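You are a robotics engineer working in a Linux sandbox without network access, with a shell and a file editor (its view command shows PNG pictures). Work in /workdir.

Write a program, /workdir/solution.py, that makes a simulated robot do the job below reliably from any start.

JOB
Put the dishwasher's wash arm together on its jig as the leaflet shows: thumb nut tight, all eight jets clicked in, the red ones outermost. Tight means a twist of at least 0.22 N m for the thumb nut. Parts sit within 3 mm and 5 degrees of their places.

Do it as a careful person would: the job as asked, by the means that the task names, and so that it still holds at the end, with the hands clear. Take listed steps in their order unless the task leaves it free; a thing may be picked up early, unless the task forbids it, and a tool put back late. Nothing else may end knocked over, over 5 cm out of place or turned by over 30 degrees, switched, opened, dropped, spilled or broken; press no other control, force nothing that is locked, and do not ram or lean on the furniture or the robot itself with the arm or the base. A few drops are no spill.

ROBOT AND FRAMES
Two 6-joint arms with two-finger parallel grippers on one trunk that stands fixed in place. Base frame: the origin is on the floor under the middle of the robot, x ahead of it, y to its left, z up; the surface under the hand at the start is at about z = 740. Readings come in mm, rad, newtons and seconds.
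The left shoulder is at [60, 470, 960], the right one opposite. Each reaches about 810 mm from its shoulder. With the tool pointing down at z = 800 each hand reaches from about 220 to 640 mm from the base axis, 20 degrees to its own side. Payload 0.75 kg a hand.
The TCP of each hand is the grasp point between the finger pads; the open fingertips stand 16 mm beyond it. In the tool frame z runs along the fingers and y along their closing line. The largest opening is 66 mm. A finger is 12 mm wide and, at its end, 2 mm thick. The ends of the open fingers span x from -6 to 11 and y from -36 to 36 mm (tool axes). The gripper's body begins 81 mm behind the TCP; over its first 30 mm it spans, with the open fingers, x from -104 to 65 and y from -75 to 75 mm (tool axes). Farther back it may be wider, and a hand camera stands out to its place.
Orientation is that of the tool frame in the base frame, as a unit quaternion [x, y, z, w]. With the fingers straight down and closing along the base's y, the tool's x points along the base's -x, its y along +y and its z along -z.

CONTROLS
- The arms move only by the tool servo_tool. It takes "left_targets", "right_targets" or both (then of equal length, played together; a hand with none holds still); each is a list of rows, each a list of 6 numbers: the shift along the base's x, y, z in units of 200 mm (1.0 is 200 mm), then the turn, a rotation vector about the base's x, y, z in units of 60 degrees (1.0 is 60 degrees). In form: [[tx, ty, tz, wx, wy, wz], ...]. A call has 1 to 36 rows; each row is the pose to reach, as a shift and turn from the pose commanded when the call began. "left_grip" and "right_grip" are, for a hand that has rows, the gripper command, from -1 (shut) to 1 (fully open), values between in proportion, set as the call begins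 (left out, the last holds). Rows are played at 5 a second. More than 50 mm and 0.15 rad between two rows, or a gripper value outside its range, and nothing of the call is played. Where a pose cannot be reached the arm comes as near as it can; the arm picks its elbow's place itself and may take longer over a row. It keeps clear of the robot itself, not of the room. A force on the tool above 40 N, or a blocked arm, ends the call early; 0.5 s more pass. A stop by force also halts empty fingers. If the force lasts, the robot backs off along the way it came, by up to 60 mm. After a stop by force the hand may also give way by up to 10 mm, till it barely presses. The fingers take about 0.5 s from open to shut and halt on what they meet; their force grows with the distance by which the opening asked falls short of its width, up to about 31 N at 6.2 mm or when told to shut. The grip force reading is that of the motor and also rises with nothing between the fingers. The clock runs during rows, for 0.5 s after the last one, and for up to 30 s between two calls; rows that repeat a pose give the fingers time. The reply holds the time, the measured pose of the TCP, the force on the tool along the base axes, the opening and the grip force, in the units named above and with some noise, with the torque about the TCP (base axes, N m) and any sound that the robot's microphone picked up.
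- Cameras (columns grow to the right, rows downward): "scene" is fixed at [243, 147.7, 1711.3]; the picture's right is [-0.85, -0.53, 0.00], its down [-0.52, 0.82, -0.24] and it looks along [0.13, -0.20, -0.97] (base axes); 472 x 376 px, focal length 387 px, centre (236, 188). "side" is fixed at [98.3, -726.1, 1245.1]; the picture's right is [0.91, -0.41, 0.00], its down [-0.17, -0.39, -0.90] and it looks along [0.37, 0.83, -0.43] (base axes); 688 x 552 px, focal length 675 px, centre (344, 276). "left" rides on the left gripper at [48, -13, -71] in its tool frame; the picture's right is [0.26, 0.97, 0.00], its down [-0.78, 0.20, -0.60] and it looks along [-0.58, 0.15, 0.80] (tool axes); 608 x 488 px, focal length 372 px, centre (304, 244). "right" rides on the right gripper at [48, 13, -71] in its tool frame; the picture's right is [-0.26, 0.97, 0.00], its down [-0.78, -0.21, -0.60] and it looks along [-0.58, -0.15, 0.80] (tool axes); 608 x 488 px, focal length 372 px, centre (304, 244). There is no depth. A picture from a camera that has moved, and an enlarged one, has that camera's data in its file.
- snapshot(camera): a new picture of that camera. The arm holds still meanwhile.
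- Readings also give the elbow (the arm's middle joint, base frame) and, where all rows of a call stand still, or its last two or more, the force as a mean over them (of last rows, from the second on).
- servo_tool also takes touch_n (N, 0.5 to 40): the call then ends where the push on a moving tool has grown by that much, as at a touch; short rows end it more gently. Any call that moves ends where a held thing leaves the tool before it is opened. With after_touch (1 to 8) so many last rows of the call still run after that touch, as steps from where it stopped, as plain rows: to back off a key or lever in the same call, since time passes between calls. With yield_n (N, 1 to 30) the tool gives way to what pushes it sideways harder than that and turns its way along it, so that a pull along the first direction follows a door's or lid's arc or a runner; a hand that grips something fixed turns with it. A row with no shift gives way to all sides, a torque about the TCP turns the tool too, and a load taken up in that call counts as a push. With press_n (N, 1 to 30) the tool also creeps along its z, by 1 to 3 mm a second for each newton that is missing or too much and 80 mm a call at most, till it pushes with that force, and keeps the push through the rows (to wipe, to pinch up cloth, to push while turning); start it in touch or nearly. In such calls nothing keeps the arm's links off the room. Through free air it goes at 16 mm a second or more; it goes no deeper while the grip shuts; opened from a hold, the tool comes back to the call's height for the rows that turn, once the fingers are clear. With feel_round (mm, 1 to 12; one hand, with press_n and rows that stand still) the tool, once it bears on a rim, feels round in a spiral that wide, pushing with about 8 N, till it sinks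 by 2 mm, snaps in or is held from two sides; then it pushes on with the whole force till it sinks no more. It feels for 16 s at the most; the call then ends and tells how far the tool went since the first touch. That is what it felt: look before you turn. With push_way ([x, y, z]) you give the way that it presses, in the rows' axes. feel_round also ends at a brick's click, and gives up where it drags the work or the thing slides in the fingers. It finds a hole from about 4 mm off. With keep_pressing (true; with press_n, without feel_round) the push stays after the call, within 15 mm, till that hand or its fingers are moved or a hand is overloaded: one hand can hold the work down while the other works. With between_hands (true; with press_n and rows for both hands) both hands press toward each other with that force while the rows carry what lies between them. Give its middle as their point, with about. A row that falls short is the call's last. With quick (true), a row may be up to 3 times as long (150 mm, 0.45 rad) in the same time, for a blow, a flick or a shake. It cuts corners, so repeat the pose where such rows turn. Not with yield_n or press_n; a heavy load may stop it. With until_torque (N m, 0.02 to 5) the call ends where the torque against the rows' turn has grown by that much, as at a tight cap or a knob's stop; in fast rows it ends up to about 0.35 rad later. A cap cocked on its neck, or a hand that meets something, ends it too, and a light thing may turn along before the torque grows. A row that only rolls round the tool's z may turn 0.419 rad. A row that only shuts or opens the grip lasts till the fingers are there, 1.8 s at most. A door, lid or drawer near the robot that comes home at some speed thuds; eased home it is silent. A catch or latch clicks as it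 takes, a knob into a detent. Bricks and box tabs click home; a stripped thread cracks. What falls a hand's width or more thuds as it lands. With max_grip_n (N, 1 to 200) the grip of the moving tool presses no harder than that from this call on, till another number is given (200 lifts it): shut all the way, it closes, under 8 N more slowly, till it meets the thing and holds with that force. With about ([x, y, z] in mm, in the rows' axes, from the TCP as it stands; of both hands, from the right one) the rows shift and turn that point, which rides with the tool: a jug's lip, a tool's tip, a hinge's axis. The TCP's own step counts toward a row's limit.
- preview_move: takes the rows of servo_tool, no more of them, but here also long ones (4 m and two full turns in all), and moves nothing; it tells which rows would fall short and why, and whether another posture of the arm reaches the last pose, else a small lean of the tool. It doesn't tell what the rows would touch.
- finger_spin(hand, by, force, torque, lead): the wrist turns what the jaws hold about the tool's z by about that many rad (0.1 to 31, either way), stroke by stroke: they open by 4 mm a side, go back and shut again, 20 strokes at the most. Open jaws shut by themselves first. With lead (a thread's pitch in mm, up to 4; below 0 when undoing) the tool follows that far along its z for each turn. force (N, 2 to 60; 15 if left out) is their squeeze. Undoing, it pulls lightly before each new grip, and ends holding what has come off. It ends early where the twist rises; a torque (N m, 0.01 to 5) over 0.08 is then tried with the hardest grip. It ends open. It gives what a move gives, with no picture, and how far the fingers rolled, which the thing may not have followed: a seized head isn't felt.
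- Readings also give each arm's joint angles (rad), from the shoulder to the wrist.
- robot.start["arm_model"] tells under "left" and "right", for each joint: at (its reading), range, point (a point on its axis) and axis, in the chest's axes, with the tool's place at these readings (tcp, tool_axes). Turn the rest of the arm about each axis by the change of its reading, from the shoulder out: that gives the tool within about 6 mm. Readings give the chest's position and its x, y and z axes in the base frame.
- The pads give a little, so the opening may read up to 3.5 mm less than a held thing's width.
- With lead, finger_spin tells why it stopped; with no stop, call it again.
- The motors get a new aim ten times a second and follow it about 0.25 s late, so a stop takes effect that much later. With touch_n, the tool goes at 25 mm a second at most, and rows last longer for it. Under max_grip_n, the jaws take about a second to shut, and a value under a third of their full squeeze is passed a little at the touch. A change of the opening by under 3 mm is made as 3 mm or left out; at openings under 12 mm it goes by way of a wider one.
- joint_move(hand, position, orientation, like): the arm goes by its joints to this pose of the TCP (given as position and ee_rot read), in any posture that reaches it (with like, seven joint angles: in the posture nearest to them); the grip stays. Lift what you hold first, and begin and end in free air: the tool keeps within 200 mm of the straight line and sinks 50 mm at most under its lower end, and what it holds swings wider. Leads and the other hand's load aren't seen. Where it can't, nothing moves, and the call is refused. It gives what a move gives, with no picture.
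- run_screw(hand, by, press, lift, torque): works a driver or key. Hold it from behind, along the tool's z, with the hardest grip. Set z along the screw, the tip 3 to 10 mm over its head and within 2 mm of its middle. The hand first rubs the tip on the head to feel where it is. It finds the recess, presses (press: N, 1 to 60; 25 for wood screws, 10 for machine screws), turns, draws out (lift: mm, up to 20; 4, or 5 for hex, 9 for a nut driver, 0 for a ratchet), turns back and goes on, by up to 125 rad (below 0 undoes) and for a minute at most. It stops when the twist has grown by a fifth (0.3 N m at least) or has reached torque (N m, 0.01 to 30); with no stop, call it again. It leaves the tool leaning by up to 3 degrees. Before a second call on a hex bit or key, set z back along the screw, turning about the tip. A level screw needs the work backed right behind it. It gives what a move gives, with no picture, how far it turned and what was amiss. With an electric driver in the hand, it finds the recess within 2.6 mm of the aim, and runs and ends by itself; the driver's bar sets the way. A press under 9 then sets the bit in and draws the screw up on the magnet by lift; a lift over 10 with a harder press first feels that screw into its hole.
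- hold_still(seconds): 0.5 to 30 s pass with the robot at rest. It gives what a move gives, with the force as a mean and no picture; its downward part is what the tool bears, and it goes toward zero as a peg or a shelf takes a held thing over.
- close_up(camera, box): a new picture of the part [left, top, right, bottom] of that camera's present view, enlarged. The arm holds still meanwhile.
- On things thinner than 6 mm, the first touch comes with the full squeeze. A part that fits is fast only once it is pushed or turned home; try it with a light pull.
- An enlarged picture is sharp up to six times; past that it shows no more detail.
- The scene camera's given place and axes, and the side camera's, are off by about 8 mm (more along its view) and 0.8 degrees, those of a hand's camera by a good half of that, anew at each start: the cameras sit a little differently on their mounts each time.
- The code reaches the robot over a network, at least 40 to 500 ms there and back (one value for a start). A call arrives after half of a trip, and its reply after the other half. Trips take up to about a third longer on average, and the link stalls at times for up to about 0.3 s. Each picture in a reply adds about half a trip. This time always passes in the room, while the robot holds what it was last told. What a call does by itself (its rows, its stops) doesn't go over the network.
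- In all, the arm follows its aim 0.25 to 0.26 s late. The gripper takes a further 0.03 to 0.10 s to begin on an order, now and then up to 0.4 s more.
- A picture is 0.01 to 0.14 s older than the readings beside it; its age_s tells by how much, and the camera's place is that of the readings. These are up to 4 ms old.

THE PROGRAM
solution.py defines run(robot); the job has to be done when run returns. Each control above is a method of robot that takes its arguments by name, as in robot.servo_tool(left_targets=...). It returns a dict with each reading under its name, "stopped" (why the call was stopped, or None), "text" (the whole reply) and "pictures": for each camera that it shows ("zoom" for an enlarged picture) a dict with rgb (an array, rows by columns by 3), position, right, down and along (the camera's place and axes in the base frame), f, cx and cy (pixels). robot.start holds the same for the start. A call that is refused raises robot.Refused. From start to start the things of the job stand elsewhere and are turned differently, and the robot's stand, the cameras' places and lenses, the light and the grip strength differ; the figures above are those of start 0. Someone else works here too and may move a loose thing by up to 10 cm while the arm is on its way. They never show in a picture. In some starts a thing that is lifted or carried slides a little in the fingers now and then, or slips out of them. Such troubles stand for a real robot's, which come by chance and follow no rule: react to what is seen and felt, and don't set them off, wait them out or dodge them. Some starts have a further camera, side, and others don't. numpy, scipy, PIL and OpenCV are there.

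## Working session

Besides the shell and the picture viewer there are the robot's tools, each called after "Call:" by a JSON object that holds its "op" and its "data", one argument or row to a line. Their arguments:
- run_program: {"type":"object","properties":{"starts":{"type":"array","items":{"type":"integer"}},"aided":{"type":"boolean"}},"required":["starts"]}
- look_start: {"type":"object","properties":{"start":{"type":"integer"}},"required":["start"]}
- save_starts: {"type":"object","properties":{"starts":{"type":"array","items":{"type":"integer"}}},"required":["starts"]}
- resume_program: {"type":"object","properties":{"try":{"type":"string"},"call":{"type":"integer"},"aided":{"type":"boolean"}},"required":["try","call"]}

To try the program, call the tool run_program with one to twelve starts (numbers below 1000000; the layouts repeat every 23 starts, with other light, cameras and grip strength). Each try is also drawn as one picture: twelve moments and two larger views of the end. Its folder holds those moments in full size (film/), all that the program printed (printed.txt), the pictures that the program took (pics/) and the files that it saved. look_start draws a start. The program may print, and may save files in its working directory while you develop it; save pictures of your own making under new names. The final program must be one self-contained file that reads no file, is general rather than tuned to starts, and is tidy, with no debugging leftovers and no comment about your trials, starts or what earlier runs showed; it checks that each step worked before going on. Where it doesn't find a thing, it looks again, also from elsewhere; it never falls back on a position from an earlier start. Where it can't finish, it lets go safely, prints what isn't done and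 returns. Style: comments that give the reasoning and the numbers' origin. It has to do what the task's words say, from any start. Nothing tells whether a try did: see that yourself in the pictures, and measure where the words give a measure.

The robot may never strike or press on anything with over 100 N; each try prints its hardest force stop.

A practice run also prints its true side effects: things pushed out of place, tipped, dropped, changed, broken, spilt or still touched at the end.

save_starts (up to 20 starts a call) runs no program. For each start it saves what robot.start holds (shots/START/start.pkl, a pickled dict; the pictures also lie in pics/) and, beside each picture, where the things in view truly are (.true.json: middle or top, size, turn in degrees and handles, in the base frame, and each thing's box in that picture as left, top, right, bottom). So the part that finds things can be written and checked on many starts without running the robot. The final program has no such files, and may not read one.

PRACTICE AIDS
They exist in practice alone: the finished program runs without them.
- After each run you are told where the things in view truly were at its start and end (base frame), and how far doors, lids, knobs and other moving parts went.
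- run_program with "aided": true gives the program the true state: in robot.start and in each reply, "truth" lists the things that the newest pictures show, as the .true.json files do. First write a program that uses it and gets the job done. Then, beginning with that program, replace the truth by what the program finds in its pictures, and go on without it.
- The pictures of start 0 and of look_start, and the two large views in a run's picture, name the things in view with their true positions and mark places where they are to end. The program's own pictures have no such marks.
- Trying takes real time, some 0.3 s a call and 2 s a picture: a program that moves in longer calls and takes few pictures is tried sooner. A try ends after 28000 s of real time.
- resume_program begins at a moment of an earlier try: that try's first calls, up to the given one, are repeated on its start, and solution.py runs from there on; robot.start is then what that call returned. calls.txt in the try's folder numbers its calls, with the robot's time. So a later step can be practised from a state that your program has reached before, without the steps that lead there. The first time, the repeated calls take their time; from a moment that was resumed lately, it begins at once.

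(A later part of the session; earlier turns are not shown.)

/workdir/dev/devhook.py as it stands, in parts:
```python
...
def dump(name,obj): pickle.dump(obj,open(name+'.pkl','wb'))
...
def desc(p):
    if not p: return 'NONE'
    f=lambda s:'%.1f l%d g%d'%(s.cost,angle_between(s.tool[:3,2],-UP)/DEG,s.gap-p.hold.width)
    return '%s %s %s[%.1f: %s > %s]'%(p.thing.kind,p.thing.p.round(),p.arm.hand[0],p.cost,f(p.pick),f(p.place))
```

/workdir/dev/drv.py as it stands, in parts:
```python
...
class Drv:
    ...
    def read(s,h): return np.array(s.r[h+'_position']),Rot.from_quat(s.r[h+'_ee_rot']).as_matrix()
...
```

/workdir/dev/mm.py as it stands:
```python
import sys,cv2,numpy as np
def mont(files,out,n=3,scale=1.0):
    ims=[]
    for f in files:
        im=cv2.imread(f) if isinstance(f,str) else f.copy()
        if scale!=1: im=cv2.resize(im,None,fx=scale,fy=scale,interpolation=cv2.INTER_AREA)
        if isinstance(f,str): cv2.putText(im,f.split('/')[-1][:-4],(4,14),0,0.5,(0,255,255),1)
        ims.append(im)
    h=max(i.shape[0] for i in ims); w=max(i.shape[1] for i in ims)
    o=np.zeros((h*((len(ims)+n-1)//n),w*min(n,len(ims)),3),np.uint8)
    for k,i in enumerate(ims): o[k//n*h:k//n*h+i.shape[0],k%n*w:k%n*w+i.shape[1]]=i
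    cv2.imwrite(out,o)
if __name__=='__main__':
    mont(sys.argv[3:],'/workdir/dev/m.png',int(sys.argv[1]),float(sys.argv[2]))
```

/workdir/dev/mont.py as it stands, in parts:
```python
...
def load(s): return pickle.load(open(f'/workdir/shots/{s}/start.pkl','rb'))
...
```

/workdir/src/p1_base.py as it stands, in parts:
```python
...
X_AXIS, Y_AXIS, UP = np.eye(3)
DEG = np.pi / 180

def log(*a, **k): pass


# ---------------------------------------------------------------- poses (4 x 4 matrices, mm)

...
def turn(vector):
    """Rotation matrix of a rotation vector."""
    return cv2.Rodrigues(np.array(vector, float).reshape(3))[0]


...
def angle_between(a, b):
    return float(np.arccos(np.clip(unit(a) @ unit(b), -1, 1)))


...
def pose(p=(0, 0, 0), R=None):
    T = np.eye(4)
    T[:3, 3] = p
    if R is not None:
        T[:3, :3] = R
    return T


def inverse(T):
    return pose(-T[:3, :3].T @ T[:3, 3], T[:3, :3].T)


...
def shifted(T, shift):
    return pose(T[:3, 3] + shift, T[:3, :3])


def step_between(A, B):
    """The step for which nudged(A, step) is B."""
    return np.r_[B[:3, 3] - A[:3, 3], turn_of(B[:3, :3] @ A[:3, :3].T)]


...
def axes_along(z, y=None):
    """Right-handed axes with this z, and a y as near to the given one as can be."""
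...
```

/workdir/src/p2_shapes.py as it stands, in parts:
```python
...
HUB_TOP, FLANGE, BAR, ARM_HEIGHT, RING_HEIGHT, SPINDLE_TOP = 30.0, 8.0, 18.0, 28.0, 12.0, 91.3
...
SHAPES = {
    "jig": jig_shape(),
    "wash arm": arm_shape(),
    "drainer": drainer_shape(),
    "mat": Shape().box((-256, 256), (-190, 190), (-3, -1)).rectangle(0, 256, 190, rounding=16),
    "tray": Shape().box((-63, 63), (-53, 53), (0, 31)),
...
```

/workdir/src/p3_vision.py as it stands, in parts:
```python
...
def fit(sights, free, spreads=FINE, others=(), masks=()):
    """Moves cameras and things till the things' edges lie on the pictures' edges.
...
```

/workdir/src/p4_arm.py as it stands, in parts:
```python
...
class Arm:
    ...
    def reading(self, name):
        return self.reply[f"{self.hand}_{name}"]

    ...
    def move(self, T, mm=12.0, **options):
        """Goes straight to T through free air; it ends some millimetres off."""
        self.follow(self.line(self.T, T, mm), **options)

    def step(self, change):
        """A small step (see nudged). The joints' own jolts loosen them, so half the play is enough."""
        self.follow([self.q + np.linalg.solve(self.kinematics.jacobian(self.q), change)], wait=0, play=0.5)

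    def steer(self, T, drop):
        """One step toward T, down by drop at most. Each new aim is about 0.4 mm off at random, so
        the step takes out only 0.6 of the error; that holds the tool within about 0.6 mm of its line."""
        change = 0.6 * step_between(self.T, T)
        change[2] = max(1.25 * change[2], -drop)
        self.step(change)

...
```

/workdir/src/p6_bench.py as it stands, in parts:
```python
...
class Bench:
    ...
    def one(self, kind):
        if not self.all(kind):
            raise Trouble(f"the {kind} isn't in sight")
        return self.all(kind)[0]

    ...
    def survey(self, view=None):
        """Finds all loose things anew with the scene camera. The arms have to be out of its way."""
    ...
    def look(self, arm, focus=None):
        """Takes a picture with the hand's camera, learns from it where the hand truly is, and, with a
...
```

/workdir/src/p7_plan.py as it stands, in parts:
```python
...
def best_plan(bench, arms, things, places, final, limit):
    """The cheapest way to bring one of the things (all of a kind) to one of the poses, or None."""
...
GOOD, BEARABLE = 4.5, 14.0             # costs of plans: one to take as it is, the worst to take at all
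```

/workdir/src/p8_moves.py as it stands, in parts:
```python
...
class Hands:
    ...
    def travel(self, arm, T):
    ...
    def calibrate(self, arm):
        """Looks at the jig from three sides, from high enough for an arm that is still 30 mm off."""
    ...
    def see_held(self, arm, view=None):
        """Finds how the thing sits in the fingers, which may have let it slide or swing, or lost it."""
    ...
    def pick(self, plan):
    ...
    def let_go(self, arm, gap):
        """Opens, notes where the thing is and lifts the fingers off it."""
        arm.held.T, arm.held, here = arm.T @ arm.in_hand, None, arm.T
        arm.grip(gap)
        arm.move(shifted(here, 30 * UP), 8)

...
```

```bash
cd /workdir; cat src/p7_plan.py src/p8_moves.py; cat dev/e7.py dev/devhook.py dev/build.py
```

```text
# ---------------------------------------------------------------- choosing how to hold and where to go

class Hold:
    """A way to hold a thing: the tool's z and y and the point between the fingers, in the thing's frame.

    The fingers' inner faces converge, so they grip with their ends; these reach depth past the point."""

    def __init__(self, point, depth, z, y, width, cost, final=True):
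        R = axes_along(z, y)
        self.in_hand = inverse(pose(point - R @ [FINGER_X, 0, 16 - depth], R))
        self.width, self.cost = width, cost
        self.final = final                 # the thing can be fitted in this hold


def holds(kind):
    def slanted(lean):
        return np.array([np.sin(lean * DEG), 0, -np.cos(lean * DEG)])

    if kind in JETS:
        # A lying jet taken at 45 degrees from its tip's side stands upright once the hand leans 45 degrees
        # the other way. The other holds only serve to lay it out for that: round the head, or end to end.
        return ([Hold(2 * UP, 2.5, slanted(45), -Y_AXIS, 2 * JET_RADIUS, 0.0)]
                + [Hold(0 * UP, 3, slanted(lean), s * Y_AXIS, 2 * JET_RADIUS, abs(lean - 90) / 90, False)
                   for lean in range(45, 136, 15) for s in (-1, 1)]
                + [Hold(-2.5 * UP, 3, X_AXIS, s * UP, JET_TIP - JET_END, 1.0, False) for s in (-1, 1)])
    height, width = {"bush": (19, 18), "thrust ring": (7.5, 32), "thumb nut": (12.5, 34), "wash arm": (25, 31.6)}[kind]
    turns = [turn(a * DEG * UP) for a in (range(0, 180, 15) if kind == "wash arm" else [0])]
    return [Hold(height * UP, 3 - lean / 30, R @ slanted(lean), s * R @ Y_AXIS, width, (lean / 35) ** 2)
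            for lean in range(0, 56, 5) for s in (-1, 1) for R in turns]


def alike(kind):
    """The turns about its own z that leave a thing as it is."""
    return np.array([pose(R=turn(a * DEG * UP)) for a in range(0, 360, 180 if kind == "wash arm" else 15)])


class Stand:
    """Where a thing is taken or set down: its pose T, the tool's pose and the opening to come or go with."""

    def __init__(self, cost=np.inf, T=None, tool=None, gap=None):
        self.cost, self.T, self.tool, self.gap = cost, T, tool, gap


def back_off(tool):
    """The pose from which the hand's camera has a close view of what the fingers are about to meet."""
    return shifted(tool, 22 * UP - 20 * tool[:3, 2])


def best_stand(bench, arm, hold, thing, T, limit, near=None):
    """The best way for this arm to have the thing at pose T in this hold, if it costs under limit.

    near is a tool pose from which it shouldn't turn far."""
    poses = T @ alike(thing.kind)
    tools = poses @ inverse(hold.in_hand)

    def strain(q):
        # Near a joint's end there is no room for corrections; a rolled forearm yields to the side.
        slack = arm.kinematics.slack(q)
        return np.where(slack > 0.03, 0.3 / (np.abs(slack) + 0.05) + 0.1 * q[..., 3] ** 2, np.inf)

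    # All turns are rated at once with one calibration offset; those worth a closer look get their own.
    q = arm.kinematics.joints(tools)
    rough = tools.copy()
    rough[:, :3, 3] -= arm.calibration.error(q[arm.kinematics.slack(q).argmax()])[:3]
    uneven = 6 * tools[:, 2, 1] ** 2           # a level closing line grips most evenly
    if near is not None:
        uneven = uneven + 3 * (3 - np.einsum("nij,ij->n", tools[:, :3, :3], near[:3, :3]))
    costs = strain(arm.kinematics.joints(rough)) + uneven
    best, reach = Stand(limit), T[0, 3] + 25
    for i in np.argsort(costs):
        if costs[i] >= best.cost:
            break
        costs[i] = strain(arm.joints_for(tools[i])) + uneven[i]
        for side in (7, 4.5, 2.5):
            room = bench.clearance(tools[i], hold.width + 2 * side, [thing], reach=reach, standin=thing.moved(poses[i]))
            cost = costs[i] + 3 / max(room, 1e-3) ** 1.5
            if cost < best.cost and min(bench.clearance(way, hold.width + 2 * side, [thing], reach=reach) - 2
                                        for way in (shifted(tools[i], 12 * UP), back_off(tools[i]))) > min(room, 0) - 1:
                best = Stand(cost, poses[i], tools[i], hold.width + 2 * side)
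            if room > side - 1.5 or room < -6:
                break
    return best if best.T is not None else Stand()


class Plan:
    def __init__(self, arm, thing, hold, pick, place):
        self.arm, self.thing, self.hold, self.pick, self.place = arm, thing, hold, pick, place
        self.cost = hold.cost + pick.cost + place.cost


def best_plan(bench, arms, things, places, final, limit):
    """The cheapest way to bring one of the things (all of a kind) to one of the poses, or None."""
    best = None
    for hold in sorted(holds(things[0].kind), key=lambda h: h.cost):
        for arm in arms if hold.final or not final else ():
            room = (best.cost if best else limit) - hold.cost
            pick, thing = min(((best_stand(bench, arm, hold, t, t.T, room), t) for t in things), key=lambda p: p[0].cost)
            place = Stand(room - pick.cost)
            for T in places if pick.T is not None else ():
                place = min(place, best_stand(bench, arm, hold, thing, T, place.cost), key=lambda s: s.cost)
            if place.T is not None:
                best = Plan(arm, thing, hold, pick, place)
    return best


def free_spots(bench, thing):
    """Points on the mat with room round them, the roomiest and nearest to both shoulders first."""
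    mat = bench.one("mat")
    points = apply(mat.T, [[x, y, 0] for x in range(-220, 221, 20) for y in range(-150, 151, 20)])
    room = np.min([t.distance(points + z * UP) for t in bench.things for z in (3, 45)
                   if t is not thing and t is not mat], axis=0)
    worth = np.minimum(room, 60) - 0.08 * np.hypot(points[:, 0] - 330, points[:, 1])
    spots = []
    for i in np.argsort(-worth):
        if room[i] > 28 and all(np.linalg.norm(points[i] - s) > 45 for s in spots):
            spots.append(points[i])
    return spots[:8]


def staging_plan(bench, arms, thing, goals):
    """A way to lay the thing down where it can be taken well for one of the goals, or None."""
    options = []
    for spot in free_spots(bench, thing):
        if thing.kind in JETS:
            outward = [np.arctan2(*(spot - arm.kinematics.shoulder)[1::-1]) for arm in arms]
            poses = [lying(thing.kind, spot + JET_RADIUS * UP, yaw + np.pi + aside).T
                     for yaw in outward for aside in (-0.6, 0, 0.6)]
        else:
            poses = [pose(spot, thing.T[:3, :3] if thing.kind == "wash arm" else None)]
        now = thing.T
        for thing.T in poses:
            onward = best_plan(bench, arms, [thing], goals, True, GOOD)
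            if onward:
                options.append((onward.cost, thing.T))
        thing.T = now
        if len(options) > 10:
            break
    places = [T for _, T in sorted(options, key=lambda o: o[0])[:8]]
    return best_plan(bench, arms, [thing], places, False, BEARABLE)


GOOD, BEARABLE = 4.5, 14.0             # costs of plans: one to take as it is, the worst to take at all


# ---------------------------------------------------------------- taking, carrying and setting down

class Hands:
    """The two arms at the bench. One works at a time; the other rests folded in front of the trunk."""

    def __init__(self, robot):
        self.bench = Bench(robot)
        self.arms = [Arm(robot, hand) for hand in ("left", "right")]

    def way(self, arm, T=None, q=None):
        """Joint angles up from here, across with room to spare and down to pose T (or on to the angles q)."""
        held = apply(arm.in_hand, arm.held.shape.skin(8)) if arm.held else None
        here = arm.T
        for height in (60, 100, 130, 170, 220):
            up, over = (shifted(P, max(TABLE + height - P[2, 3], 0) * UP) for P in (here, here if T is None else T))
            path = arm.line(here, up, 25) if up[2, 3] > here[2, 3] else [arm.q]
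            across = arm.sweep(path[-1], arm.nearest_joints(over) if q is None else q)
            spare = 12 + 2 * np.sqrt(np.trace(arm.calibration.doubt(across[-1])[:3, :3]))
            if not self.bench.things or all(
                    self.bench.clearance(arm.pose_at(c), arm.gap, [arm.held], held, max(up[0, 3], over[0, 3]) + 40)
                    > min(spare, 0.2 * height) for c in across):
                break
        return path + across + (arm.line(over, T, 20) if T is not None and over[2, 3] > T[2, 3] else [])

    def park(self, arm):
        if not arm.parked:
            bearing = -1.5 if arm.hand == "left" else 1.5
            arm.follow(self.way(arm, q=np.array([bearing, -0.1, 1.6, 0, 1.64, 0])))
            arm.parked = True

    def travel(self, arm, T):
        for other in self.arms:
            if other is not arm:
                self.park(other)
        arm.parked = False
        if np.sqrt(np.trace(arm.calibration.doubt(arm.joints_for(T))[:3, :3])) > 3 and T[2, 3] < TABLE + 120:
            arm.follow(self.way(arm, shifted(T, (TABLE + 120 - T[2, 3]) * UP)))
            self.bench.look(arm)
        arm.follow(self.way(arm, T))

    def survey(self):
        for arm in self.arms:
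            self.park(arm)
        self.bench.survey()

    def calibrate(self, arm):
        """Looks at the jig from three sides, from high enough for an arm that is still 30 mm off."""
        jig = self.bench.one("jig")
        bearing = np.arctan2(*(jig.p - arm.kinematics.shoulder)[1::-1])
        for lean, aside, roll in ((20, 0, 0), (35, 30, 60), (35, -30, -60)):
            z = np.sin(lean * DEG) * heading(bearing + aside * DEG) - np.cos(lean * DEG) * UP
            R = axes_along(z, heading(bearing + (aside + 90) * DEG)) @ turn(roll * DEG * UP)
            self.travel(arm, pose(jig.p + 160 * UP - 40 * heading(bearing) - 0 * z, R))
            if not arm.mount_known:
                arm.find_mount()
            self.bench.look(arm)

    def locate(self, arm, thing):
        """Looks closely at a thing that is about to be taken."""
        view, support = self.bench.look(arm, thing)
        share, count = support[thing]
        if thing.kind in JETS:
            others = [t for t in self.bench.things if t is not thing]
            near = np.column_stack([thing.p[:2] - 30, thing.p[:2] + 30])
            cover = colour_share(view, thing, colour_mask(view, thing.kind), arm.masks())[0]
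            log('locate', thing.kind, share, count, cover)
            if cover < 0.85 or share < 0.6:
                found = find_jets(view, thing.kind, near, others, arm.masks())
                if not found:
                    raise Trouble(f"a {thing.kind} isn't where it was")
                thing.T = found[0].T
        elif share < 0.55 or count < 15:
            raise Trouble(f"the {thing.kind} isn't where it was")

    def see_held(self, arm, view=None):
        """Finds how the thing sits in the fingers, which may have let it slide or swing, or lost it."""
        thing, view = arm.held, view or arm.view()
        if arm.gap < arm.width - 5:
            arm.held = None
            raise Trouble(f"the {thing.kind} isn't in the fingers")
        view.T, fingers = arm.mount, [Thing("fingers", pose(), finger_shape(arm.gap + 1))]
        pivot, results = np.array([FINGER_X, 0, 14]), []
        for swing in (0, 12, -12, 25, -25):
            guess = thing.moved(turned_about(arm.in_hand, pivot, swing * DEG * Y_AXIS))
            turns = np.diag([0.03, 0.1, 0.03])
            basis = np.block([[np.diag([2, 0.4, 2]), np.cross(turns, guess.p - pivot).T], [np.zeros((3, 3)), turns]])
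            results.append((fit({view: [guess]}, {guess: basis}, WIDE, masks=fingers)[0][guess][0], guess.T))
            if results[-1][0] > 0.75:
                break
        share, T = max(results, key=lambda r: r[0])
        log('held', thing.kind, [round(r[0], 2) for r in results], step_between(arm.in_hand, T) * [1, 1, 1, 57, 57, 57], view=view, things=[thing.moved(T)], masks=fingers)
        if share < 0.45:
            raise Trouble(f"the {thing.kind} isn't seen in the fingers")
        arm.in_hand = T

    def pick(self, plan):
        arm, thing, hold, stand = plan.arm, plan.thing, plan.hold, plan.pick
        arm.grip(stand.gap, wait=1)
        self.travel(arm, back_off(stand.tool))
        for _ in range(3):
            before = thing.T
            self.locate(arm, thing)
            stand = best_stand(self.bench, arm, hold, thing, thing.T, BEARABLE, near=stand.tool)
            if stand.T is None:
                raise Trouble(f"the {thing.kind} can't be taken as it lies now")
            if np.linalg.norm(thing.p - before[:3, 3]) < 4:
                break
            arm.move(back_off(stand.tool))
        if abs(arm.gap - stand.gap) > 2:
            arm.grip(stand.gap)
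        arm.move(shifted(stand.tool, 14 * UP))
        arm.reach(stand.tool)
        arm.grip(0)
        log('gripped', arm.gap, arm.reading('grasp_force'))
        arm.held, arm.width = thing, hold.width
        # Closing centres the thing between the fingers.
        arm.in_hand = inverse(arm.T) @ stand.T
        arm.in_hand[1, 3] = hold.in_hand[1, 3]
        arm.move(shifted(stand.tool, 30 * UP), 8)
        self.see_held(arm)

    def let_go(self, arm, gap):
        """Opens, notes where the thing is and lifts the fingers off it."""
        arm.held.T, arm.held, here = arm.T @ arm.in_hand, None, arm.T
        arm.grip(gap)
        arm.move(shifted(here, 30 * UP), 8)

    def set_down(self, plan):
        arm, stand = plan.arm, plan.place
        tool = stand.T @ inverse(arm.in_hand)
        self.travel(arm, shifted(tool, 16 * UP))
        self.see_held(arm, self.bench.look(arm)[0])
        arm.reach(stand.T @ inverse(arm.in_hand), 1.0)
        thing = arm.held
        self.let_go(arm, stand.gap)
        thing.T = pose(np.r_[thing.p[:2], stand.T[2, 3]], stand.T[:3, :3])


def run(robot):
    H=Hands(robot); B=H.bench; H.survey(); log('survey',len(B.things))
    for a in H.arms: H.calibrate(a)
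    jig=B.one('jig')
    gs=[jig.T@pose([x,0,62.5]) for x in BLUE_HOLES]
    for t in B.all('blue jet')[:4]:
        try:
            p=staging_plan(B,H.arms,t,gs); log(desc(p))
            H.pick(p); H.set_down(p)
        except Trouble as e: log('TROUBLE',e); break
    for a in H.arms: H.park(a)
import pickle, time, os, traceback
np.set_printoptions(precision=2,suppress=True,linewidth=200)
def dump(name,obj): pickle.dump(obj,open(name+'.pkl','wb'))
def vdict(v): return dict(rgb=v.rgb,f=v.f,cx=v.centre[0]+.5,cy=v.centre[1]+.5,position=v.given[:3,3],right=v.given[:3,0],down=v.given[:3,1],along=v.given[:3,2],T=v.T)
_n=[0]; _t0=time.time()
def log(*a,view=None,things=(),masks=()):
    tag=''
    if view is not None:
        _n[0]+=1; tag='#%03d'%_n[0]; os.makedirs('o',exist_ok=True)
        im=(255*(view.rgb[:,:,::-1]/255.)**.7).astype(np.uint8).copy()
        for ts,ms,col in((things,masks,(255,0,255)),(masks[:1],(),(0,255,255))):
            for t in ts:
                E=visible_edges(view,t,things,ms,spacing=6)
                for u,v in view.project(apply(t.T,E[:,:3])): cv2.circle(im,(int(u*16),int(v*16)),10,col,-1,cv2.LINE_AA,4)
        cv2.putText(im,tag+' '+str(a[0]),(4,16),0,.6,(0,255,0),1); cv2.imwrite('o/%03d.jpg'%_n[0],im,[1,92])
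    with open('log.txt','a') as f: print('%4.0f'%(time.time()-_t0),tag,*[('%.2f'%x if isinstance(x,float) else [round(float(y),2) for y in x] if isinstance(x,list) and x and isinstance(x[0],float) else x) for x in a],file=f)
def desc(p):
    if not p: return 'NONE'
    f=lambda s:'%.1f l%d g%d'%(s.cost,angle_between(s.tool[:3,2],-UP)/DEG,s.gap-p.hold.width)
    return '%s %s %s[%.1f: %s > %s]'%(p.thing.kind,p.thing.p.round(),p.arm.hand[0],p.cost,f(p.pick),f(p.place))
import glob,sys
s=''.join(open(f).read() for f in sorted(glob.glob('/workdir/src/p[0-9]*.py')))
if len(sys.argv)>1: s+='\n\n'+open('/workdir/dev/devhook.py').read()+'\n\n'+open(sys.argv[1]).read()
open('/workdir/solution.py','w').write(s.rstrip()+'\n'); compile(s,'s','exec'); print(len(s.splitlines()),'lines')
```

```bash
cd /workdir; python3 dev/mm.py 3 0.8 runs/011_start0/o/008.jpg runs/011_start0/o/009.jpg runs/011_start0/o/010.jpg runs/011_start0/o/016.jpg runs/011_start0/o/017.jpg runs/011_start0/o/022.jpg; cat runs/011_start0/printed.txt | tail -30 | cut -c1-300; cat dev/t3.py dev/t4.py dev/t5.py dev/surv.py dev/lib.py dev/truth.py
```

```text
from surv import *
from truth import truth
ims=[]
for s in map(int,sys.argv[1:]):
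    v,d=load_survey(s); K=[]; t0=time.time()
    B=Bench(None); B.survey(v); t1=time.time(); K=B.things; sup=fit({v: K},{},(1.2,))[0]
    pickle.dump(([(t.kind,t.T) for t in K],B.area),open(f'/workdir/dev/map{s}.pkl','wb')); t2=t1
    T=truth(s); E=[]
    for t in K:
        n={'bush':'bearing bush','drainer':'jet drainer','tray':'scrap tray'}.get(t.kind,t.kind); c=[np.array(u['centre']) for u in T if u['name']==n]
        if c:
            p=t.p-2.5*t.axis*('jet' in t.kind); e=min((p-u for u in c),key=lambda e:np.hypot(*e[:2])); E.append((t,e[:2],p[:2]))
    P=np.array([p for _,_,p in E]); e=np.array([e for _,e,_ in E]); ok=np.array([t.kind!='tray' for t,_,_ in E]); m=P[ok].mean(0)
    A=np.zeros((len(P),2,4)); A[:,0,0]=A[:,1,1]=1; A[:,:,2]=(P-m)[:,::-1]*[-1,1]; A[:,:,3]=P-m
    x=np.linalg.lstsq(A[ok].reshape(-1,4),e[ok].ravel(),rcond=None)[0]; r=np.linalg.norm(e-A@x,axis=1)
    jig=[t for t in K if t.kind=='jig'][0]
    print(s,'t %.1f %.1f'%(t1-t0,t2-t1),'off',x*[1,1,57.3,100],'res %.1f'%r[ok].max(),'jets',sum('jet' in t.kind for t in K),'bad',[(E[i][0].kind,r[i].round()) for i in np.flatnonzero(r>2)],' '.join('%s %.2f'%(t.kind[:4],sup[t][0]) for t in K), 'mat',apply(inverse(jig.T),K[0].p))
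    im=overlay(v,K); (x0,x1),(y0,y1)=AREA
    X,Y=np.meshgrid(np.arange(jig.p[0]+220,jig.p[0]-250,-.75),np.arange(jig.p[1]+420,jig.p[1]-290,-.75),indexing='ij'); ims.append(v.pixels(im,v.project(np.dstack([X,Y,X*0+TABLE]))))
mont(ims[:6],'/workdir/dev/m.png',2,1)
if ims[6:]: mont(ims[6:12],'/workdir/dev/m2.png',2,1)
from surv import *
class R: pass
def desc(p):
    if not p: return 'NONE'
    f=lambda s:'%.1f l%d g%d'%(s.cost,angle_between(s.tool[:3,2],-UP)/DEG,s.gap-p.hold.width)
    return '%s[%.1f: %s > %s]'%(p.arm.hand[0],p.cost,f(p.pick),f(p.place))
for s in map(int,sys.argv[1:]):
    K,area=pickle.load(open(f'/workdir/dev/map{s}.pkl','rb')); B=Bench(None); B.area=area; B.things=[Thing(k,T) for k,T in K]
    r=R(); r.start=pickle.load(open(f'/workdir/shots/{s}/start.pkl','rb')); arms=[Arm(r,h) for h in('left','right')]
    jig=B.one('jig'); print('==',s,jig.p[:2].round()); t0=time.time()
    for kind,z in(('bush',30),('wash arm',38),('thrust ring',66),('thumb nut',78)):
        t=B.one(kind); g=jig.T@pose([0,0,z]); p=best_plan(B,arms,[t],[g],True,BEARABLE)
        print('  ',kind[:5],desc(p), desc(staging_plan(B,arms,t,[g])) if not p or p.cost>GOOD else '',end='')
        t.T=g
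    print(' t %.1f'%(time.time()-t0)); t0=time.time()
    for kind,hs in(('blue jet',BLUE_HOLES),('red jet',RED_HOLES)):
        gs=[jig.T@pose([x,0,62.5]) for x in hs]
        for t in B.all(kind):
            p=best_plan(B,arms,[t],gs,True,GOOD)
            print('  ','D'+desc(p) if p else 'S'+desc(staging_plan(B,arms,t,gs)),end='')
    print(' t %.1f'%(time.time()-t0))
from surv import *
class R: pass
s=8
K,area=pickle.load(open(f'/workdir/dev/map{s}.pkl','rb')); B=Bench(None); B.area=area; B.things=[Thing(k,T) for k,T in K]
r=R(); r.start=pickle.load(open(f'/workdir/shots/{s}/start.pkl','rb')); arms=[Arm(r,h) for h in('left','right')]
for t in B.things: t.T=shifted(t.T,[-7,-10,0])
t=B.one('wash arm'); print(t.p,B.one('jig').p)
for a in arms:
  for h in holds('wash arm'):
    for S in t.T@alike(t.kind):
        T=S@inverse(h.in_hand); q=a.kinematics.joints(T); sl=a.kinematics.slack(q)
        if sl>0.0:
            cl=[B.clearance(T,40,skip=[u for u in B.things if u is not k],reach=t.p[0]+25) for k in (None,t,B.one('jig'))]
            if min(cl)>-4: print(a.hand,'lean %.0f az %.0f camdown %d slack %.2f'%(angle_between(T[:3,2],-UP)/DEG,np.arctan2(T[1,2],T[0,2])/DEG,T[2,0]<0,sl),np.array(cl),q)
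v,d=load_survey(6); K,area=pickle.load(open(f'/workdir/dev/map6.pkl','rb')); print([(k,T[:3,3]) for k,T in K if k in('drainer','jig')])
from lib import *
def load_survey(s):
    f=sorted(glob.glob(f'/workdir/runs/*_start{s}/survey.pkl'))[-1]; d=pickle.load(open(f,'rb')); return View(d['view']),d
import glob, sys, pickle, json, time
sys.path.insert(0,'/workdir/dev')
for _f in sorted(glob.glob('/workdir/src/p[1-9]*.py')): exec(compile(open(_f).read(),_f,'exec'))
from mm import mont
np.set_printoptions(precision=2,suppress=True,linewidth=200)
def overlay(view,things,masks=(),up=1,gamma=.75,col=(255,0,255),im=None):
    if im is None: im=cv2.resize((255*(view.rgb[:,:,::-1]/255.)**gamma).astype(np.uint8),None,fx=up,fy=up,interpolation=cv2.INTER_CUBIC).copy()
    for t in things:
        E=visible_edges(view,t,things,masks,spacing=5/up)
        for u,v in (view.project(apply(t.T,E[:,:3]))+.5)*up-.5: cv2.circle(im,(int(u*16),int(v*16)),12,col,-1,cv2.LINE_AA,4)
    return im
def readpose(r,h): return pose(r[h+'_position'],Rotation.from_quat(r[h+'_ee_rot']).as_matrix())
import json,glob,sys
def truth(s):
    T=[]
    for f in sorted(glob.glob(f'/workdir/shots/{s}/pics/*.true.json')):
        for t in json.load(open(f))['things']:
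            if not any(u['name']==t['name'] and u['centre']==t['centre'] for u in T): T.append(t)
    return T
if __name__=='__main__':
    import pickle
    for s in map(int,sys.argv[1:]):
        d=pickle.load(open(f'/workdir/shots/{s}/start.pkl','rb'))
        print('==',s,d['left_position'],d['right_position'],d['chest position'], 'shoulders',d['arm_model']['left']['point'][1],d['arm_model']['right']['point'][1], 'f', [p['f'] for p in d['pictures'].values()])
        for t in sorted(truth(s),key=lambda t:t['name']):
            if any(k in t['name'] for k in ('jet','wash','bush','thrust','thumb','jig','scrap')): print('  ',t['name'],t['centre'],t['size'],t['yaw'],t['tilt'],t['foot_top_z'],{k:v for k,v in t.items() if k not in('name','centre','size','yaw','tilt','foot_top_z','box')})
```

View /workdir/dev/m.png

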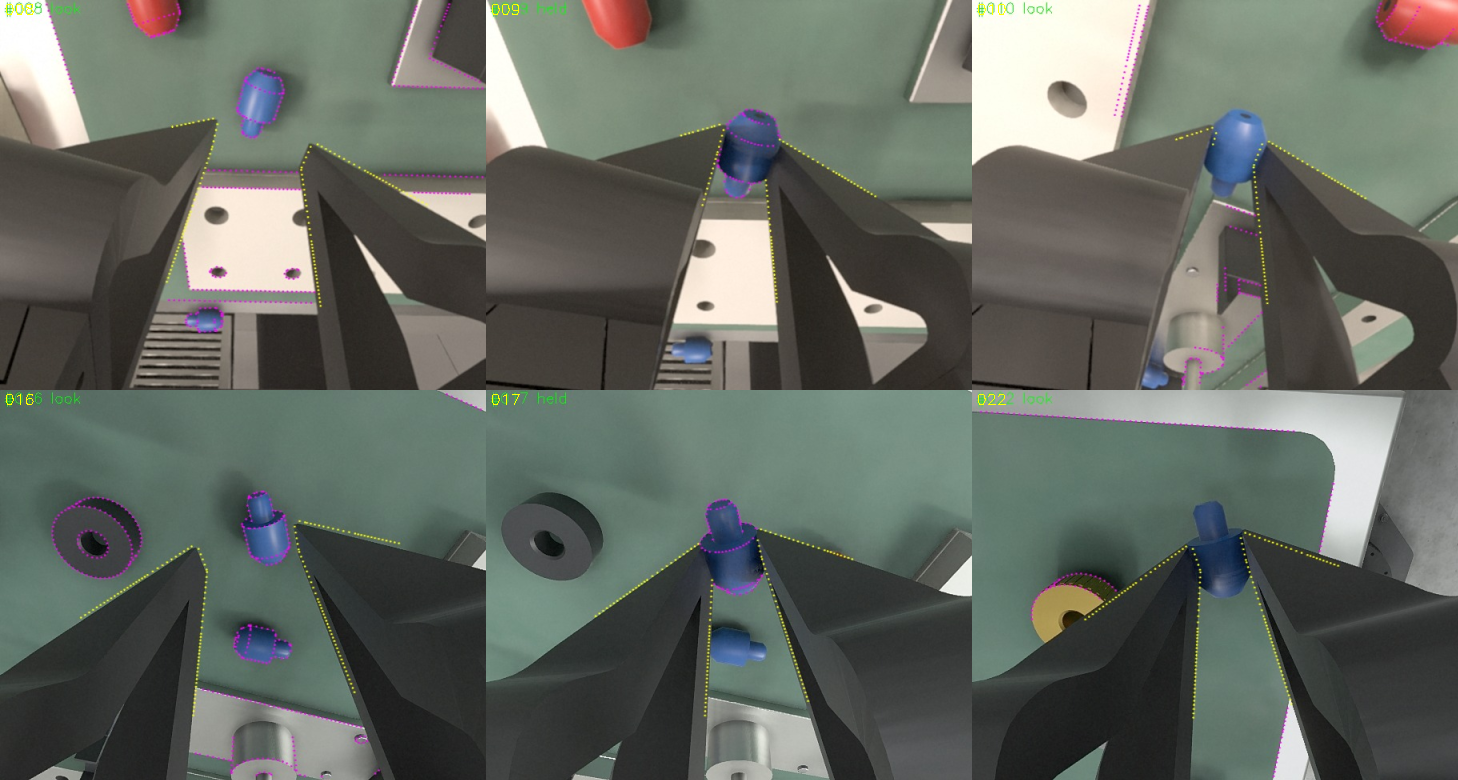

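View /workdir/runs/011_start0/film.png

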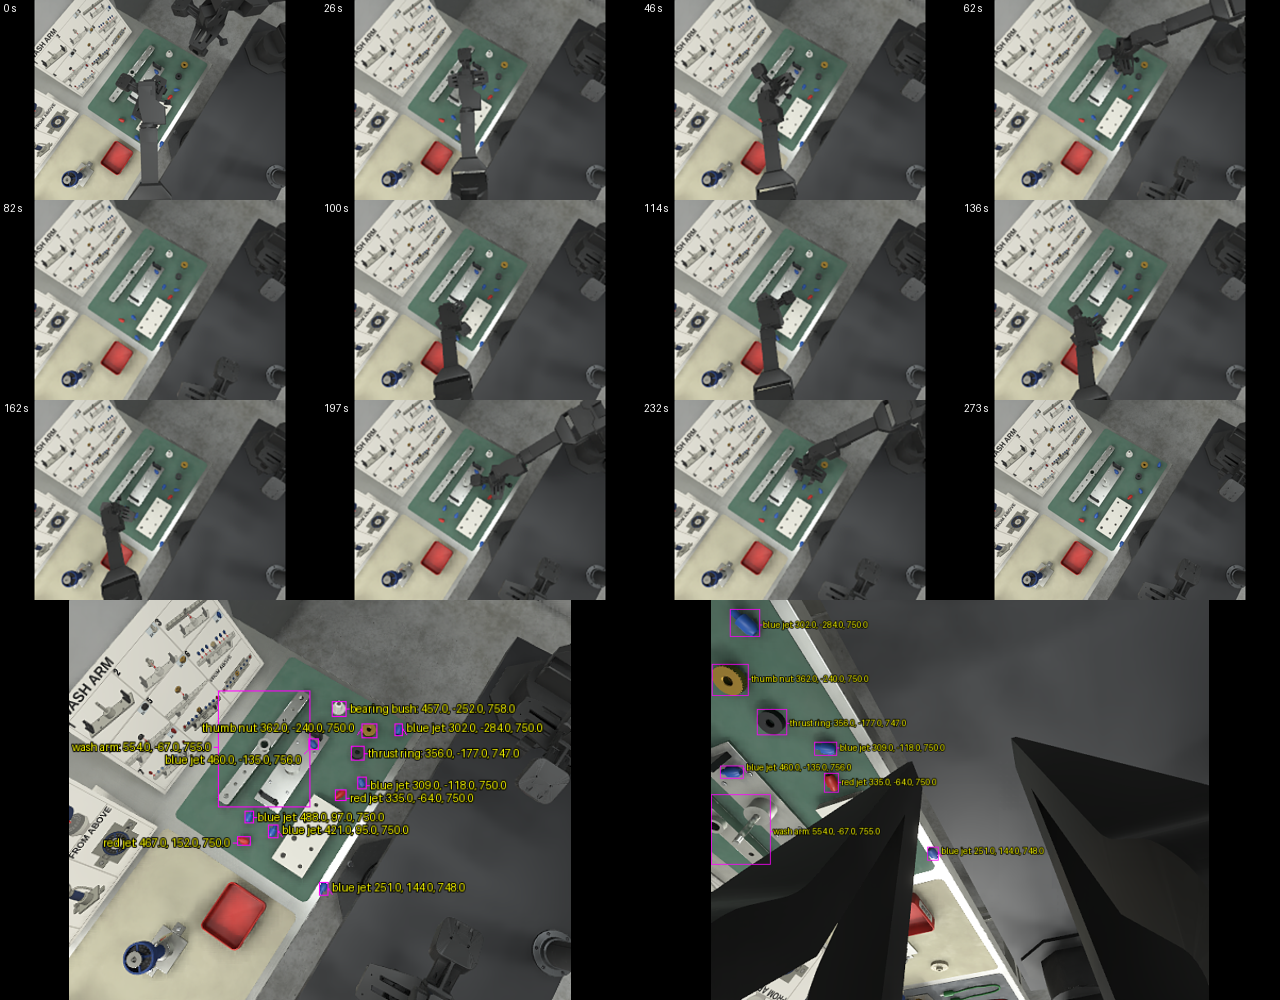

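```bash
cd /workdir; head -5 runs/011_start0/calls.txt | cut -c1-250; tail -3 runs/011_start0/calls.txt | cut -c1-250; python3 dev/t3.py 6; python3 - <<'E'
import pickle
d=pickle.load(open('/workdir/shots/0/start.pkl','rb')); print(d.keys()); print(d.get('text','')[:1500])
E
cat dev/e6.py | head -60
```

```text
1 4.7 s servo_tool
2 5.8 s servo_tool
3 10.6 s servo_tool
4 11.7 s servo_tool
5 12.0 s close_up
164 266.7 s servo_tool
165 268.8 s servo_tool
166 273.0 s servo_tool
6 t 4.2 0.0 off [-2.9  16.22  0.09 -1.  ] res 29.7 jets 8 bad [('tray', np.float64(17.0)), ('drainer', np.float64(4.0)), ('wash arm', np.float64(4.0)), ('blue jet', np.float64(6.0)), ('blue jet', np.float64(5.0)), ('blue jet', np.float64(30.0)), ('blue jet', np.float64(5.0)), ('red jet', np.float64(4.0))] mat 1.00 tray 0.00 jig 0.92 drai 0.65 wash 0.96 thum 0.97 bush 0.77 thru 0.92 blue 0.85 blue 0.76 blue 0.87 blue 0.83 blue 0.90 blue 0.88 red  0.84 red  0.83 mat [ 0.55 15.35  0.  ]
dict_keys(['stopped', 'text', 'clock', 'left_position', 'left_ee_rot', 'left_wrist_force', 'left_moment', 'left_finger_gap', 'left_grasp_force', 'left_joint angles', 'left_elbow', 'right_position', 'right_ee_rot', 'right_wrist_force', 'right_moment', 'right_finger_gap', 'right_grasp_force', 'right_joint angles', 'right_elbow', 'chest position', 'chest axes', 'pictures', 'arm_model'])
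clock: 0.0
left_position: [351.1, 45.0, 990.8]
left_ee_rot: [0.0, 1.0, 0.005, -0.004]
left_wrist_force: [0.3, 0.0, 0.4]
left_moment: [0.02, 0.01, -0.01]
left_finger_gap: 66.1
left_grasp_force: 0.0
left_joint angles: [0.97, 0.6, 0.0, 0.916, 0.002, 1.641, 0.969]
left_elbow: [184.0, 289.9, 1174.2]
right_position: [304.5, -181.6, 1119.3]
right_ee_rot: [0.0, 1.0, -0.003, -0.002]
right_wrist_force: [0.5, -0.5, 0.3]
right_moment: [-0.03, 0.0, 0.03]
right_finger_gap: 66.1
right_grasp_force: 0.1
right_joint angles: [0.869, 0.093, 0.0, 1.257, -0.002, 1.801, 0.867]
right_elbow: [116.0, -404.0, 1253.0]
chest position: [-0.0, -0.0, 960.0]
chest axes: [[1.0, 0.0, 0.0], [0.0, 1.0, 0.0], [0.0, 0.0, 1.0]]
def run(robot):
    A={h:Arm(robot,h) for h in('left','right')}
    for h in A:
        a=A[h]; g=np.array([-1.5 if h=='left' else 1.5,-.1,1.6,0,1.64,0]); q0=a.q; a.follow([q0+(g-q0)*k/10 for k in range(1,11)])
    v=mosaic(robot,'scene',AREA)
    r=robot.hold_still(seconds=.5)
    p=robot.snapshot(camera='scene')
    dump('survey',dict(view=vdict(v),truth=p.get('truth'),start=robot.start))
    from PIL import Image
    Image.fromarray(v.rgb).save('mosaic.png')
```

View /workdir/dev/m.png

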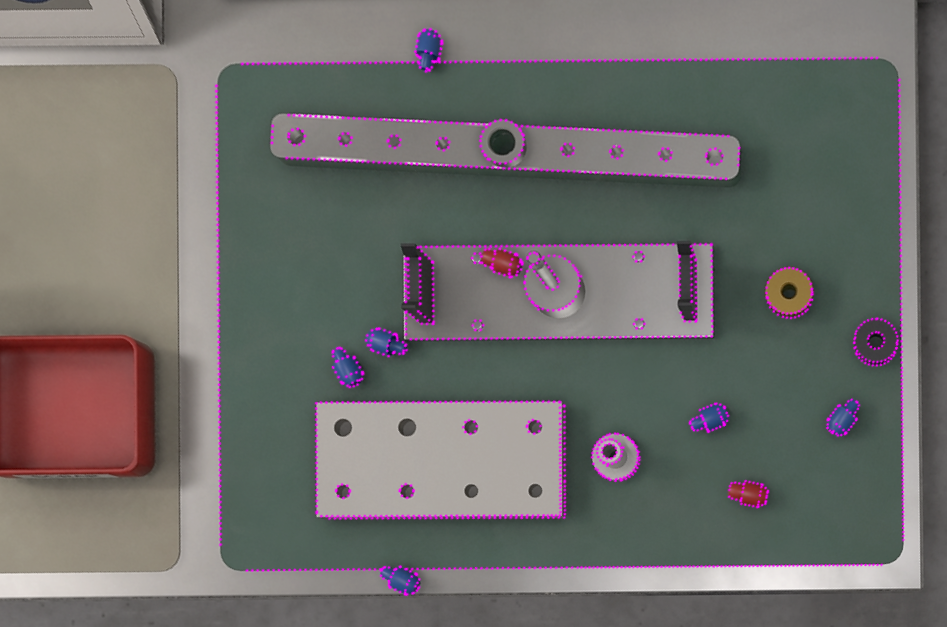

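```bash
cd /workdir; python3 dev/truth.py 6 | grep -c jet\ ; python3 dev/truth.py 6 | grep 'blue' | cut -c1-60
cat >> dev/devhook.py <<'E'
class Proxy:
    """counts calls, records them for analysis"""
    def __init__(s,r,start=None,n=0): s.r=r; s.start=start or r.start; s.Refused=r.Refused; s.n=n; s.clock=0
    def __getattr__(s,k):
        if k.startswith('__') or k=='r': raise AttributeError(k)
        f=getattr(s.r,k)
        def g(**kw):
            s.n+=1; _P[0]=s; rep=f(**kw); s.clock=rep.get('clock',s.clock)
            t=[l for l in rep['text'].splitlines() if not l.startswith(('clock','left_','right_','chest'))]
            if t and k not in('snapshot','close_up'): log('   TEXT',k,' | '.join(t)[:300])
            return rep
        return g
    def __getstate__(s): return dict(start={k:v for k,v in s.start.items()},n=s.n,clock=s.clock)
    def __setstate__(s,d): s.__dict__.update(d)
_P=[None]
def _plain(o,memo):
    if id(o) in memo: return memo[id(o)]
    if isinstance(o,Shape): return ('@shape',[k for k,v in SHAPES.items() if v is o][0])
    if type(o).__name__ in('Proxy','Thing','Bench','Arm','Hands','Job','Kinematics','Calibration','Plan','Hold','Stand'):
        d={}; memo[id(o)]=r=['@obj',type(o).__name__,d]
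        d.update({k:_plain(v,memo) for k,v in o.__dict__.items() if k not in('r','Refused')}); return r
    if isinstance(o,list): return [_plain(v,memo) for v in o]
    if isinstance(o,dict): return {k:_plain(v,memo) for k,v in o.items() if k!='pictures' or 'arm_model' in o}
    return o
def _back(o,memo,robot):
    if isinstance(o,tuple) and o and isinstance(o[0],str) and o[0]=='@shape': return SHAPES[o[1]]
    if isinstance(o,list) and o and isinstance(o[0],str) and o[0]=='@obj':
        if id(o) not in memo:
            x=memo[id(o)]=object.__new__(globals()[o[1]]); x.__dict__.update({k:_back(v,memo,robot) for k,v in o[2].items()})
            if o[1]=='Proxy': x.r=robot; x.Refused=robot.Refused; _P[0]=x
        return memo[id(o)]
    if isinstance(o,list): return [_back(v,memo,robot) for v in o]
    if isinstance(o,dict): return {k:_back(v,memo,robot) for k,v in o.items()}
    return o
def checkpoint(name,*objs):
    n=_P[0].n; dump('cp%d'%n,_plain(list(objs),{})); log('CHECKPOINT',name,'call',n,'clock',_P[0].clock)
def restore(robot,path): return _back(pickle.load(open(path,'rb')),{},robot)
def state(arm,goal=None):
    T=arm.T@arm.in_hand if arm.held else arm.T
    with open('forces.txt','a') as f: print(arm.hand[0],*np.r_[arm.q,arm.lead,arm.reading('wrist_force'),arm.reading('moment')].round(5),file=f)
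    s='' if goal is None else 'off %s tilt %.1f'%(T[:3,3]-goal[:3,3],angle_between(T[:3,2],goal[:3,2])/DEG)
    return '%s F %s M %s lead %s'%(s,np.array(arm.reading('wrist_force')),np.array(arm.reading('moment')),(arm.lead*1000).round())
E
cat >> src/p1_base.py <<'E'
E
python3 - <<'E'
import re
p='/workdir/src/p1_base.py'; s=open(p).read()
s=s.replace("def log(*a, **k): pass\n","def log(*a, **k): pass\ndef state(*a, **k): pass\ndef checkpoint(*a, **k): pass\n"); open(p,'w').write(s)
E
cat > src/p9_job.py <<'E'
# ---------------------------------------------------------------- the assembly

# For each part on the spindle: its height on the jig, and how far over that it first meets a close fit.
STACK = {"bush": (HUB_TOP, SPINDLE_TOP - HUB_TOP),
         "wash arm": (HUB_TOP + FLANGE, 26.0),
         "thrust ring": (HUB_TOP + FLANGE + ARM_HEIGHT, SPINDLE_TOP - HUB_TOP - FLANGE - ARM_HEIGHT),
         "thumb nut": (HUB_TOP + FLANGE + ARM_HEIGHT + RING_HEIGHT, SPINDLE_TOP - HUB_TOP - FLANGE - ARM_HEIGHT - RING_HEIGHT)}


class Job(Hands):
    def tool_for(self, arm, goal):
        """The tool pose that puts the held thing at goal; a round thing keeps its present turn."""
        now = arm.T @ arm.in_hand
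        if arm.held.kind != "wash arm":
            goal = pose(goal[:3, 3], axes_along(goal[:3, 2], now[:3, 1]))
        return goal @ inverse(arm.in_hand)

    def line_up(self, arm, goal, height, focus=None):
        for _ in range(3):
            before = self.tool_for(arm, goal)
            self.see_held(arm, self.bench.look(arm, focus)[0])
            tool = self.tool_for(arm, goal)
            miss = step_between(arm.T, shifted(tool, height * UP))
            log('line up', miss * [1, 1, 1, 57, 57, 57])
            if np.hypot(*miss[:2]) < 3 and np.linalg.norm(miss[3:]) < 0.03:
                return tool
            arm.move(shifted(tool, height * UP))
        return tool

    def lower(self, arm, goal, entry):
        tool = self.line_up(arm, goal, entry + 14)
        stuck = 0
        for _ in range(60):
            height = arm.T[2, 3] - tool[2, 3]
            aside = np.linalg.norm((arm.T - tool)[:2, 3])
            if height > entry - 3:
                arm.steer(shifted(tool, -10 * UP), 0.3 if aside > 0.6 + (height - entry) / 4 > 0.8 else 1.5 if height < entry + 7 else 3)
            else:
                arm.step(np.r_[0, 0, -np.clip(height / 2, 1.5, 8), 0, 0, 0])
            log('lower', state(arm, goal))
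            stuck = stuck + 1 if height < entry + 2 and height - (arm.T[2, 3] - tool[2, 3]) < 0.4 else 0
            if stuck >= 4:
                break
        return arm.T[2, 3] - tool[2, 3]

    def stack(self, kind):
        bench = self.bench
        level, entry = STACK[kind]
        plan = best_plan(bench, self.arms, [bench.one(kind)], [bench.one("jig").T @ pose(level * UP)], True, BEARABLE)
        log(desc(plan))
        self.pick(plan)
        arm, goal, thing = plan.arm, plan.place.T, plan.thing
        self.travel(arm, shifted(goal, (max(entry, SPINDLE_TOP - level) + 14) * UP) @ inverse(arm.in_hand))
        checkpoint(kind + ' over', self, plan)
        if kind == "wash arm":
            self.line_up(arm, goal, SPINDLE_TOP - level + 10)
            arm.move(shifted(self.tool_for(arm, goal), (entry + 14) * UP), 6)
        left = self.lower(arm, goal, entry)
        log('left', left)
        if kind == "thumb nut":
            checkpoint('nut on', self, plan)
            return plan
        arm.step(np.r_[0, 0, 5, 0, 0, 0])
        self.let_go(arm, plan.place.gap)
        thing.T, thing.fitted = goal, True
        bench.look(arm)
        checkpoint(kind + ' done', self)
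E
cat > dev/e8.py <<'E'
def run(robot):
    H=Job(Proxy(robot)); B=H.bench; H.survey(); log('survey',len(B.things))
    for a in H.arms: H.calibrate(a)
    checkpoint('calibrated',H)
    try:
        for k in STACK: H.stack(k)
    except Trouble as e: log('TROUBLE',e)
E
python3 dev/build.py dev/e8.py; python3 dev/t4.py 0 1 2 3 4 5 | cut -c1-400
```

```text
9
   blue jet [482.0, 217.0, 750.0] [17.0, 17.0, 28.0] -109.0 
   blue jet [307.0, 209.0, 748.0] [17.0, 17.0, 28.0] 64.0 90
   blue jet [424.0, -121.0, 750.0] [17.0, 17.0, 28.0] -37.0 
   blue jet [700.0, 185.0, 748.0] [17.0, 17.0, 28.0] 138.0 9
   blue jet [424.0, -21.0, 750.0] [17.0, 17.0, 28.0] 112.0 9
   blue jet [465.0, 247.0, 750.0] [17.0, 17.0, 28.0] -63.0 9
1532 lines
== 0 [467. -82.]
   bush r[1.5: 0.6 l10 g14 > 0.8 l10 g14]    wash  r[2.4: 1.3 l20 g14 > 0.8 l20 g14]    thrus r[1.4: 0.6 l10 g14 > 0.7 l10 g14]    thumb r[1.3: 0.6 l10 g14 > 0.7 l10 g14]  t 3.1
   Sl[3.3: 0.9 l1 g14 > 2.4 l15 g14]   Dl[4.0: 2.7 l40 g5 > 1.3 l45 g14]   Sr[1.3: 0.6 l3 g14 > 0.6 l0 g14]   Sr[1.5: 0.7 l14 g14 > 0.6 l15 g14]   Dr[2.5: 1.4 l44 g14 > 1.1 l45 g14]   SNONE   Sl[3.1: 1.8 l31 g5 > 1.0 l30 g14]   Sr[1.3: 0.7 l2 g14 > 0.6 l0 g14] t 20.1
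== 1 [482. 133.]
   bush l[1.4: 0.6 l5 g14 > 0.8 l5 g14]    wash  l[1.9: 1.1 l10 g14 > 0.7 l10 g14]    thrus l[1.4: 0.6 l5 g14 > 0.7 l5 g14]    thumb l[1.8: 1.0 l15 g14 > 0.6 l15 g14]  t 4.0
   Sl[1.3: 0.7 l0 g14 > 0.6 l0 g14]   Sl[1.4: 0.8 l0 g14 > 0.7 l0 g14]   SNONE   SNONE   Sl[1.6: 0.7 l15 g14 > 0.7 l15 g14]   Dr[2.3: 0.9 l43 g14 > 1.4 l45 g14]   Sl[1.3: 0.7 l1 g14 > 0.7 l0 g14]   Sr[2.3: 1.4 l14 g14 > 0.7 l15 g14] t 18.8
== 2 [470. -20.]
   bush l[2.0: 0.5 l20 g14 > 1.2 l20 g14]    wash  l[3.1: 1.4 l30 g14 > 1.0 l30 g14]    thrus r[1.7: 0.6 l15 g14 > 0.9 l15 g14]    thumb r[1.7: 0.7 l15 g14 > 0.9 l15 g14]  t 2.6
   Sl[3.1: 1.3 l38 g9 > 1.5 l30 g14]   Sl[2.9: 0.7 l15 g14 > 1.2 l30 g14]   Sr[1.3: 0.7 l1 g14 > 0.6 l0 g14]   Sr[2.4: 1.8 l15 g14 > 0.6 l0 g14]   Sr[3.0: 1.4 l0 g14 > 0.6 l0 g14]   SNONE   Sl[3.1: 1.3 l32 g14 > 1.5 l30 g14]   Sl[2.8: 0.7 l1 g14 > 1.1 l30 g14] t 24.1
== 3 [527. 104.]
   bush l[2.7: 1.4 l25 g14 > 0.8 l25 g14]    wash  l[4.9: 2.8 l30 g14 > 1.4 l30 g14] l[4.8: 2.1 l35 g14 > 1.7 l35 g14]   thrus l[1.8: 0.8 l15 g14 > 0.8 l15 g14]    thumb l[1.7: 0.7 l15 g14 > 0.8 l15 g14]  t 12.8
   Sr[2.3: 1.2 l23 g14 > 0.8 l30 g14]   Sl[1.7: 0.7 l14 g14 > 0.8 l15 g14]   Dr[2.7: 1.3 l50 g14 > 1.3 l45 g14]   Sl[3.5: 1.7 l29 g14 > 0.8 l15 g14]   Dl[3.1: 1.9 l46 g14 > 1.1 l45 g14]   Dl[2.3: 1.1 l45 g14 > 1.1 l45 g14]   Sl[1.7: 0.8 l13 g14 > 0.8 l15 g14]   Dl[2.0: 0.8 l31 g14 > 1.1 l45 g14] t 9.8
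== 4 [420. -74.]
   bush l[2.3: 0.7 l25 g14 > 1.2 l25 g14]    wash  l[3.0: 1.3 l25 g14 > 1.2 l25 g14]    thrus r[1.3: 0.6 l5 g14 > 0.7 l5 g14]    thumb r[1.3: 0.6 l5 g14 > 0.7 l5 g14]  t 3.5
   SNONE   Sl[3.2: 1.2 l45 g14 > 0.9 l15 g14]   Dr[2.2: 1.2 l46 g14 > 1.1 l45 g14]   Sr[1.8: 1.2 l15 g9 > 0.6 l0 g14]   Dr[2.1: 1.0 l42 g14 > 1.1 l45 g14]   Sr[12.7: 11.8 l32 g5 > 0.6 l30 g14]   Sl[3.2: 1.3 l15 g9 > 1.0 l15 g14]   Sr[1.5: 0.9 l1 g14 > 0.6 l0 g14] t 19.2
== 5 [531. 127.]
   bush l[5.2: 3.1 l40 g14 > 0.8 l40 g14] r[2.4: 1.3 l20 g14 > 0.8 l20 g14]   wash  l[2.5: 1.3 l15 g14 > 0.9 l15 g14]    thrus l[1.9: 0.9 l20 g14 > 0.7 l20 g14]    thumb l[2.2: 1.1 l25 g14 > 0.7 l25 g14]  t 6.3
   Sl[1.7: 0.7 l17 g14 > 0.8 l15 g14]   Dl[3.4: 2.3 l43 g9 > 1.1 l45 g14]   Sl[1.9: 0.7 l9 g14 > 1.1 l15 g14]   Sl[2.9: 0.9 l15 g14 > 1.0 l15 g14]   Sl[4.0: 2.0 l15 g14 > 1.0 l15 g14]   Dl[2.7: 1.5 l44 g14 > 1.1 l45 g14]   SNONE   SNONE t 14.5
```

```bash
cd /workdir; python3 - <<'E'
import pickle,numpy as np
K,_=pickle.load(open('dev/map6.pkl','rb'))
for k,T in K:
    if k=='blue jet': print((T[:3,3]-2.5*T[:3,2]).round())
E
```

```text
[ 422. -104.  749.]
[459. 266. 750.]
[420.  -3. 750.]
[301. 227. 750.]
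[477. 236. 749.]
[694. 205. 750.]
```

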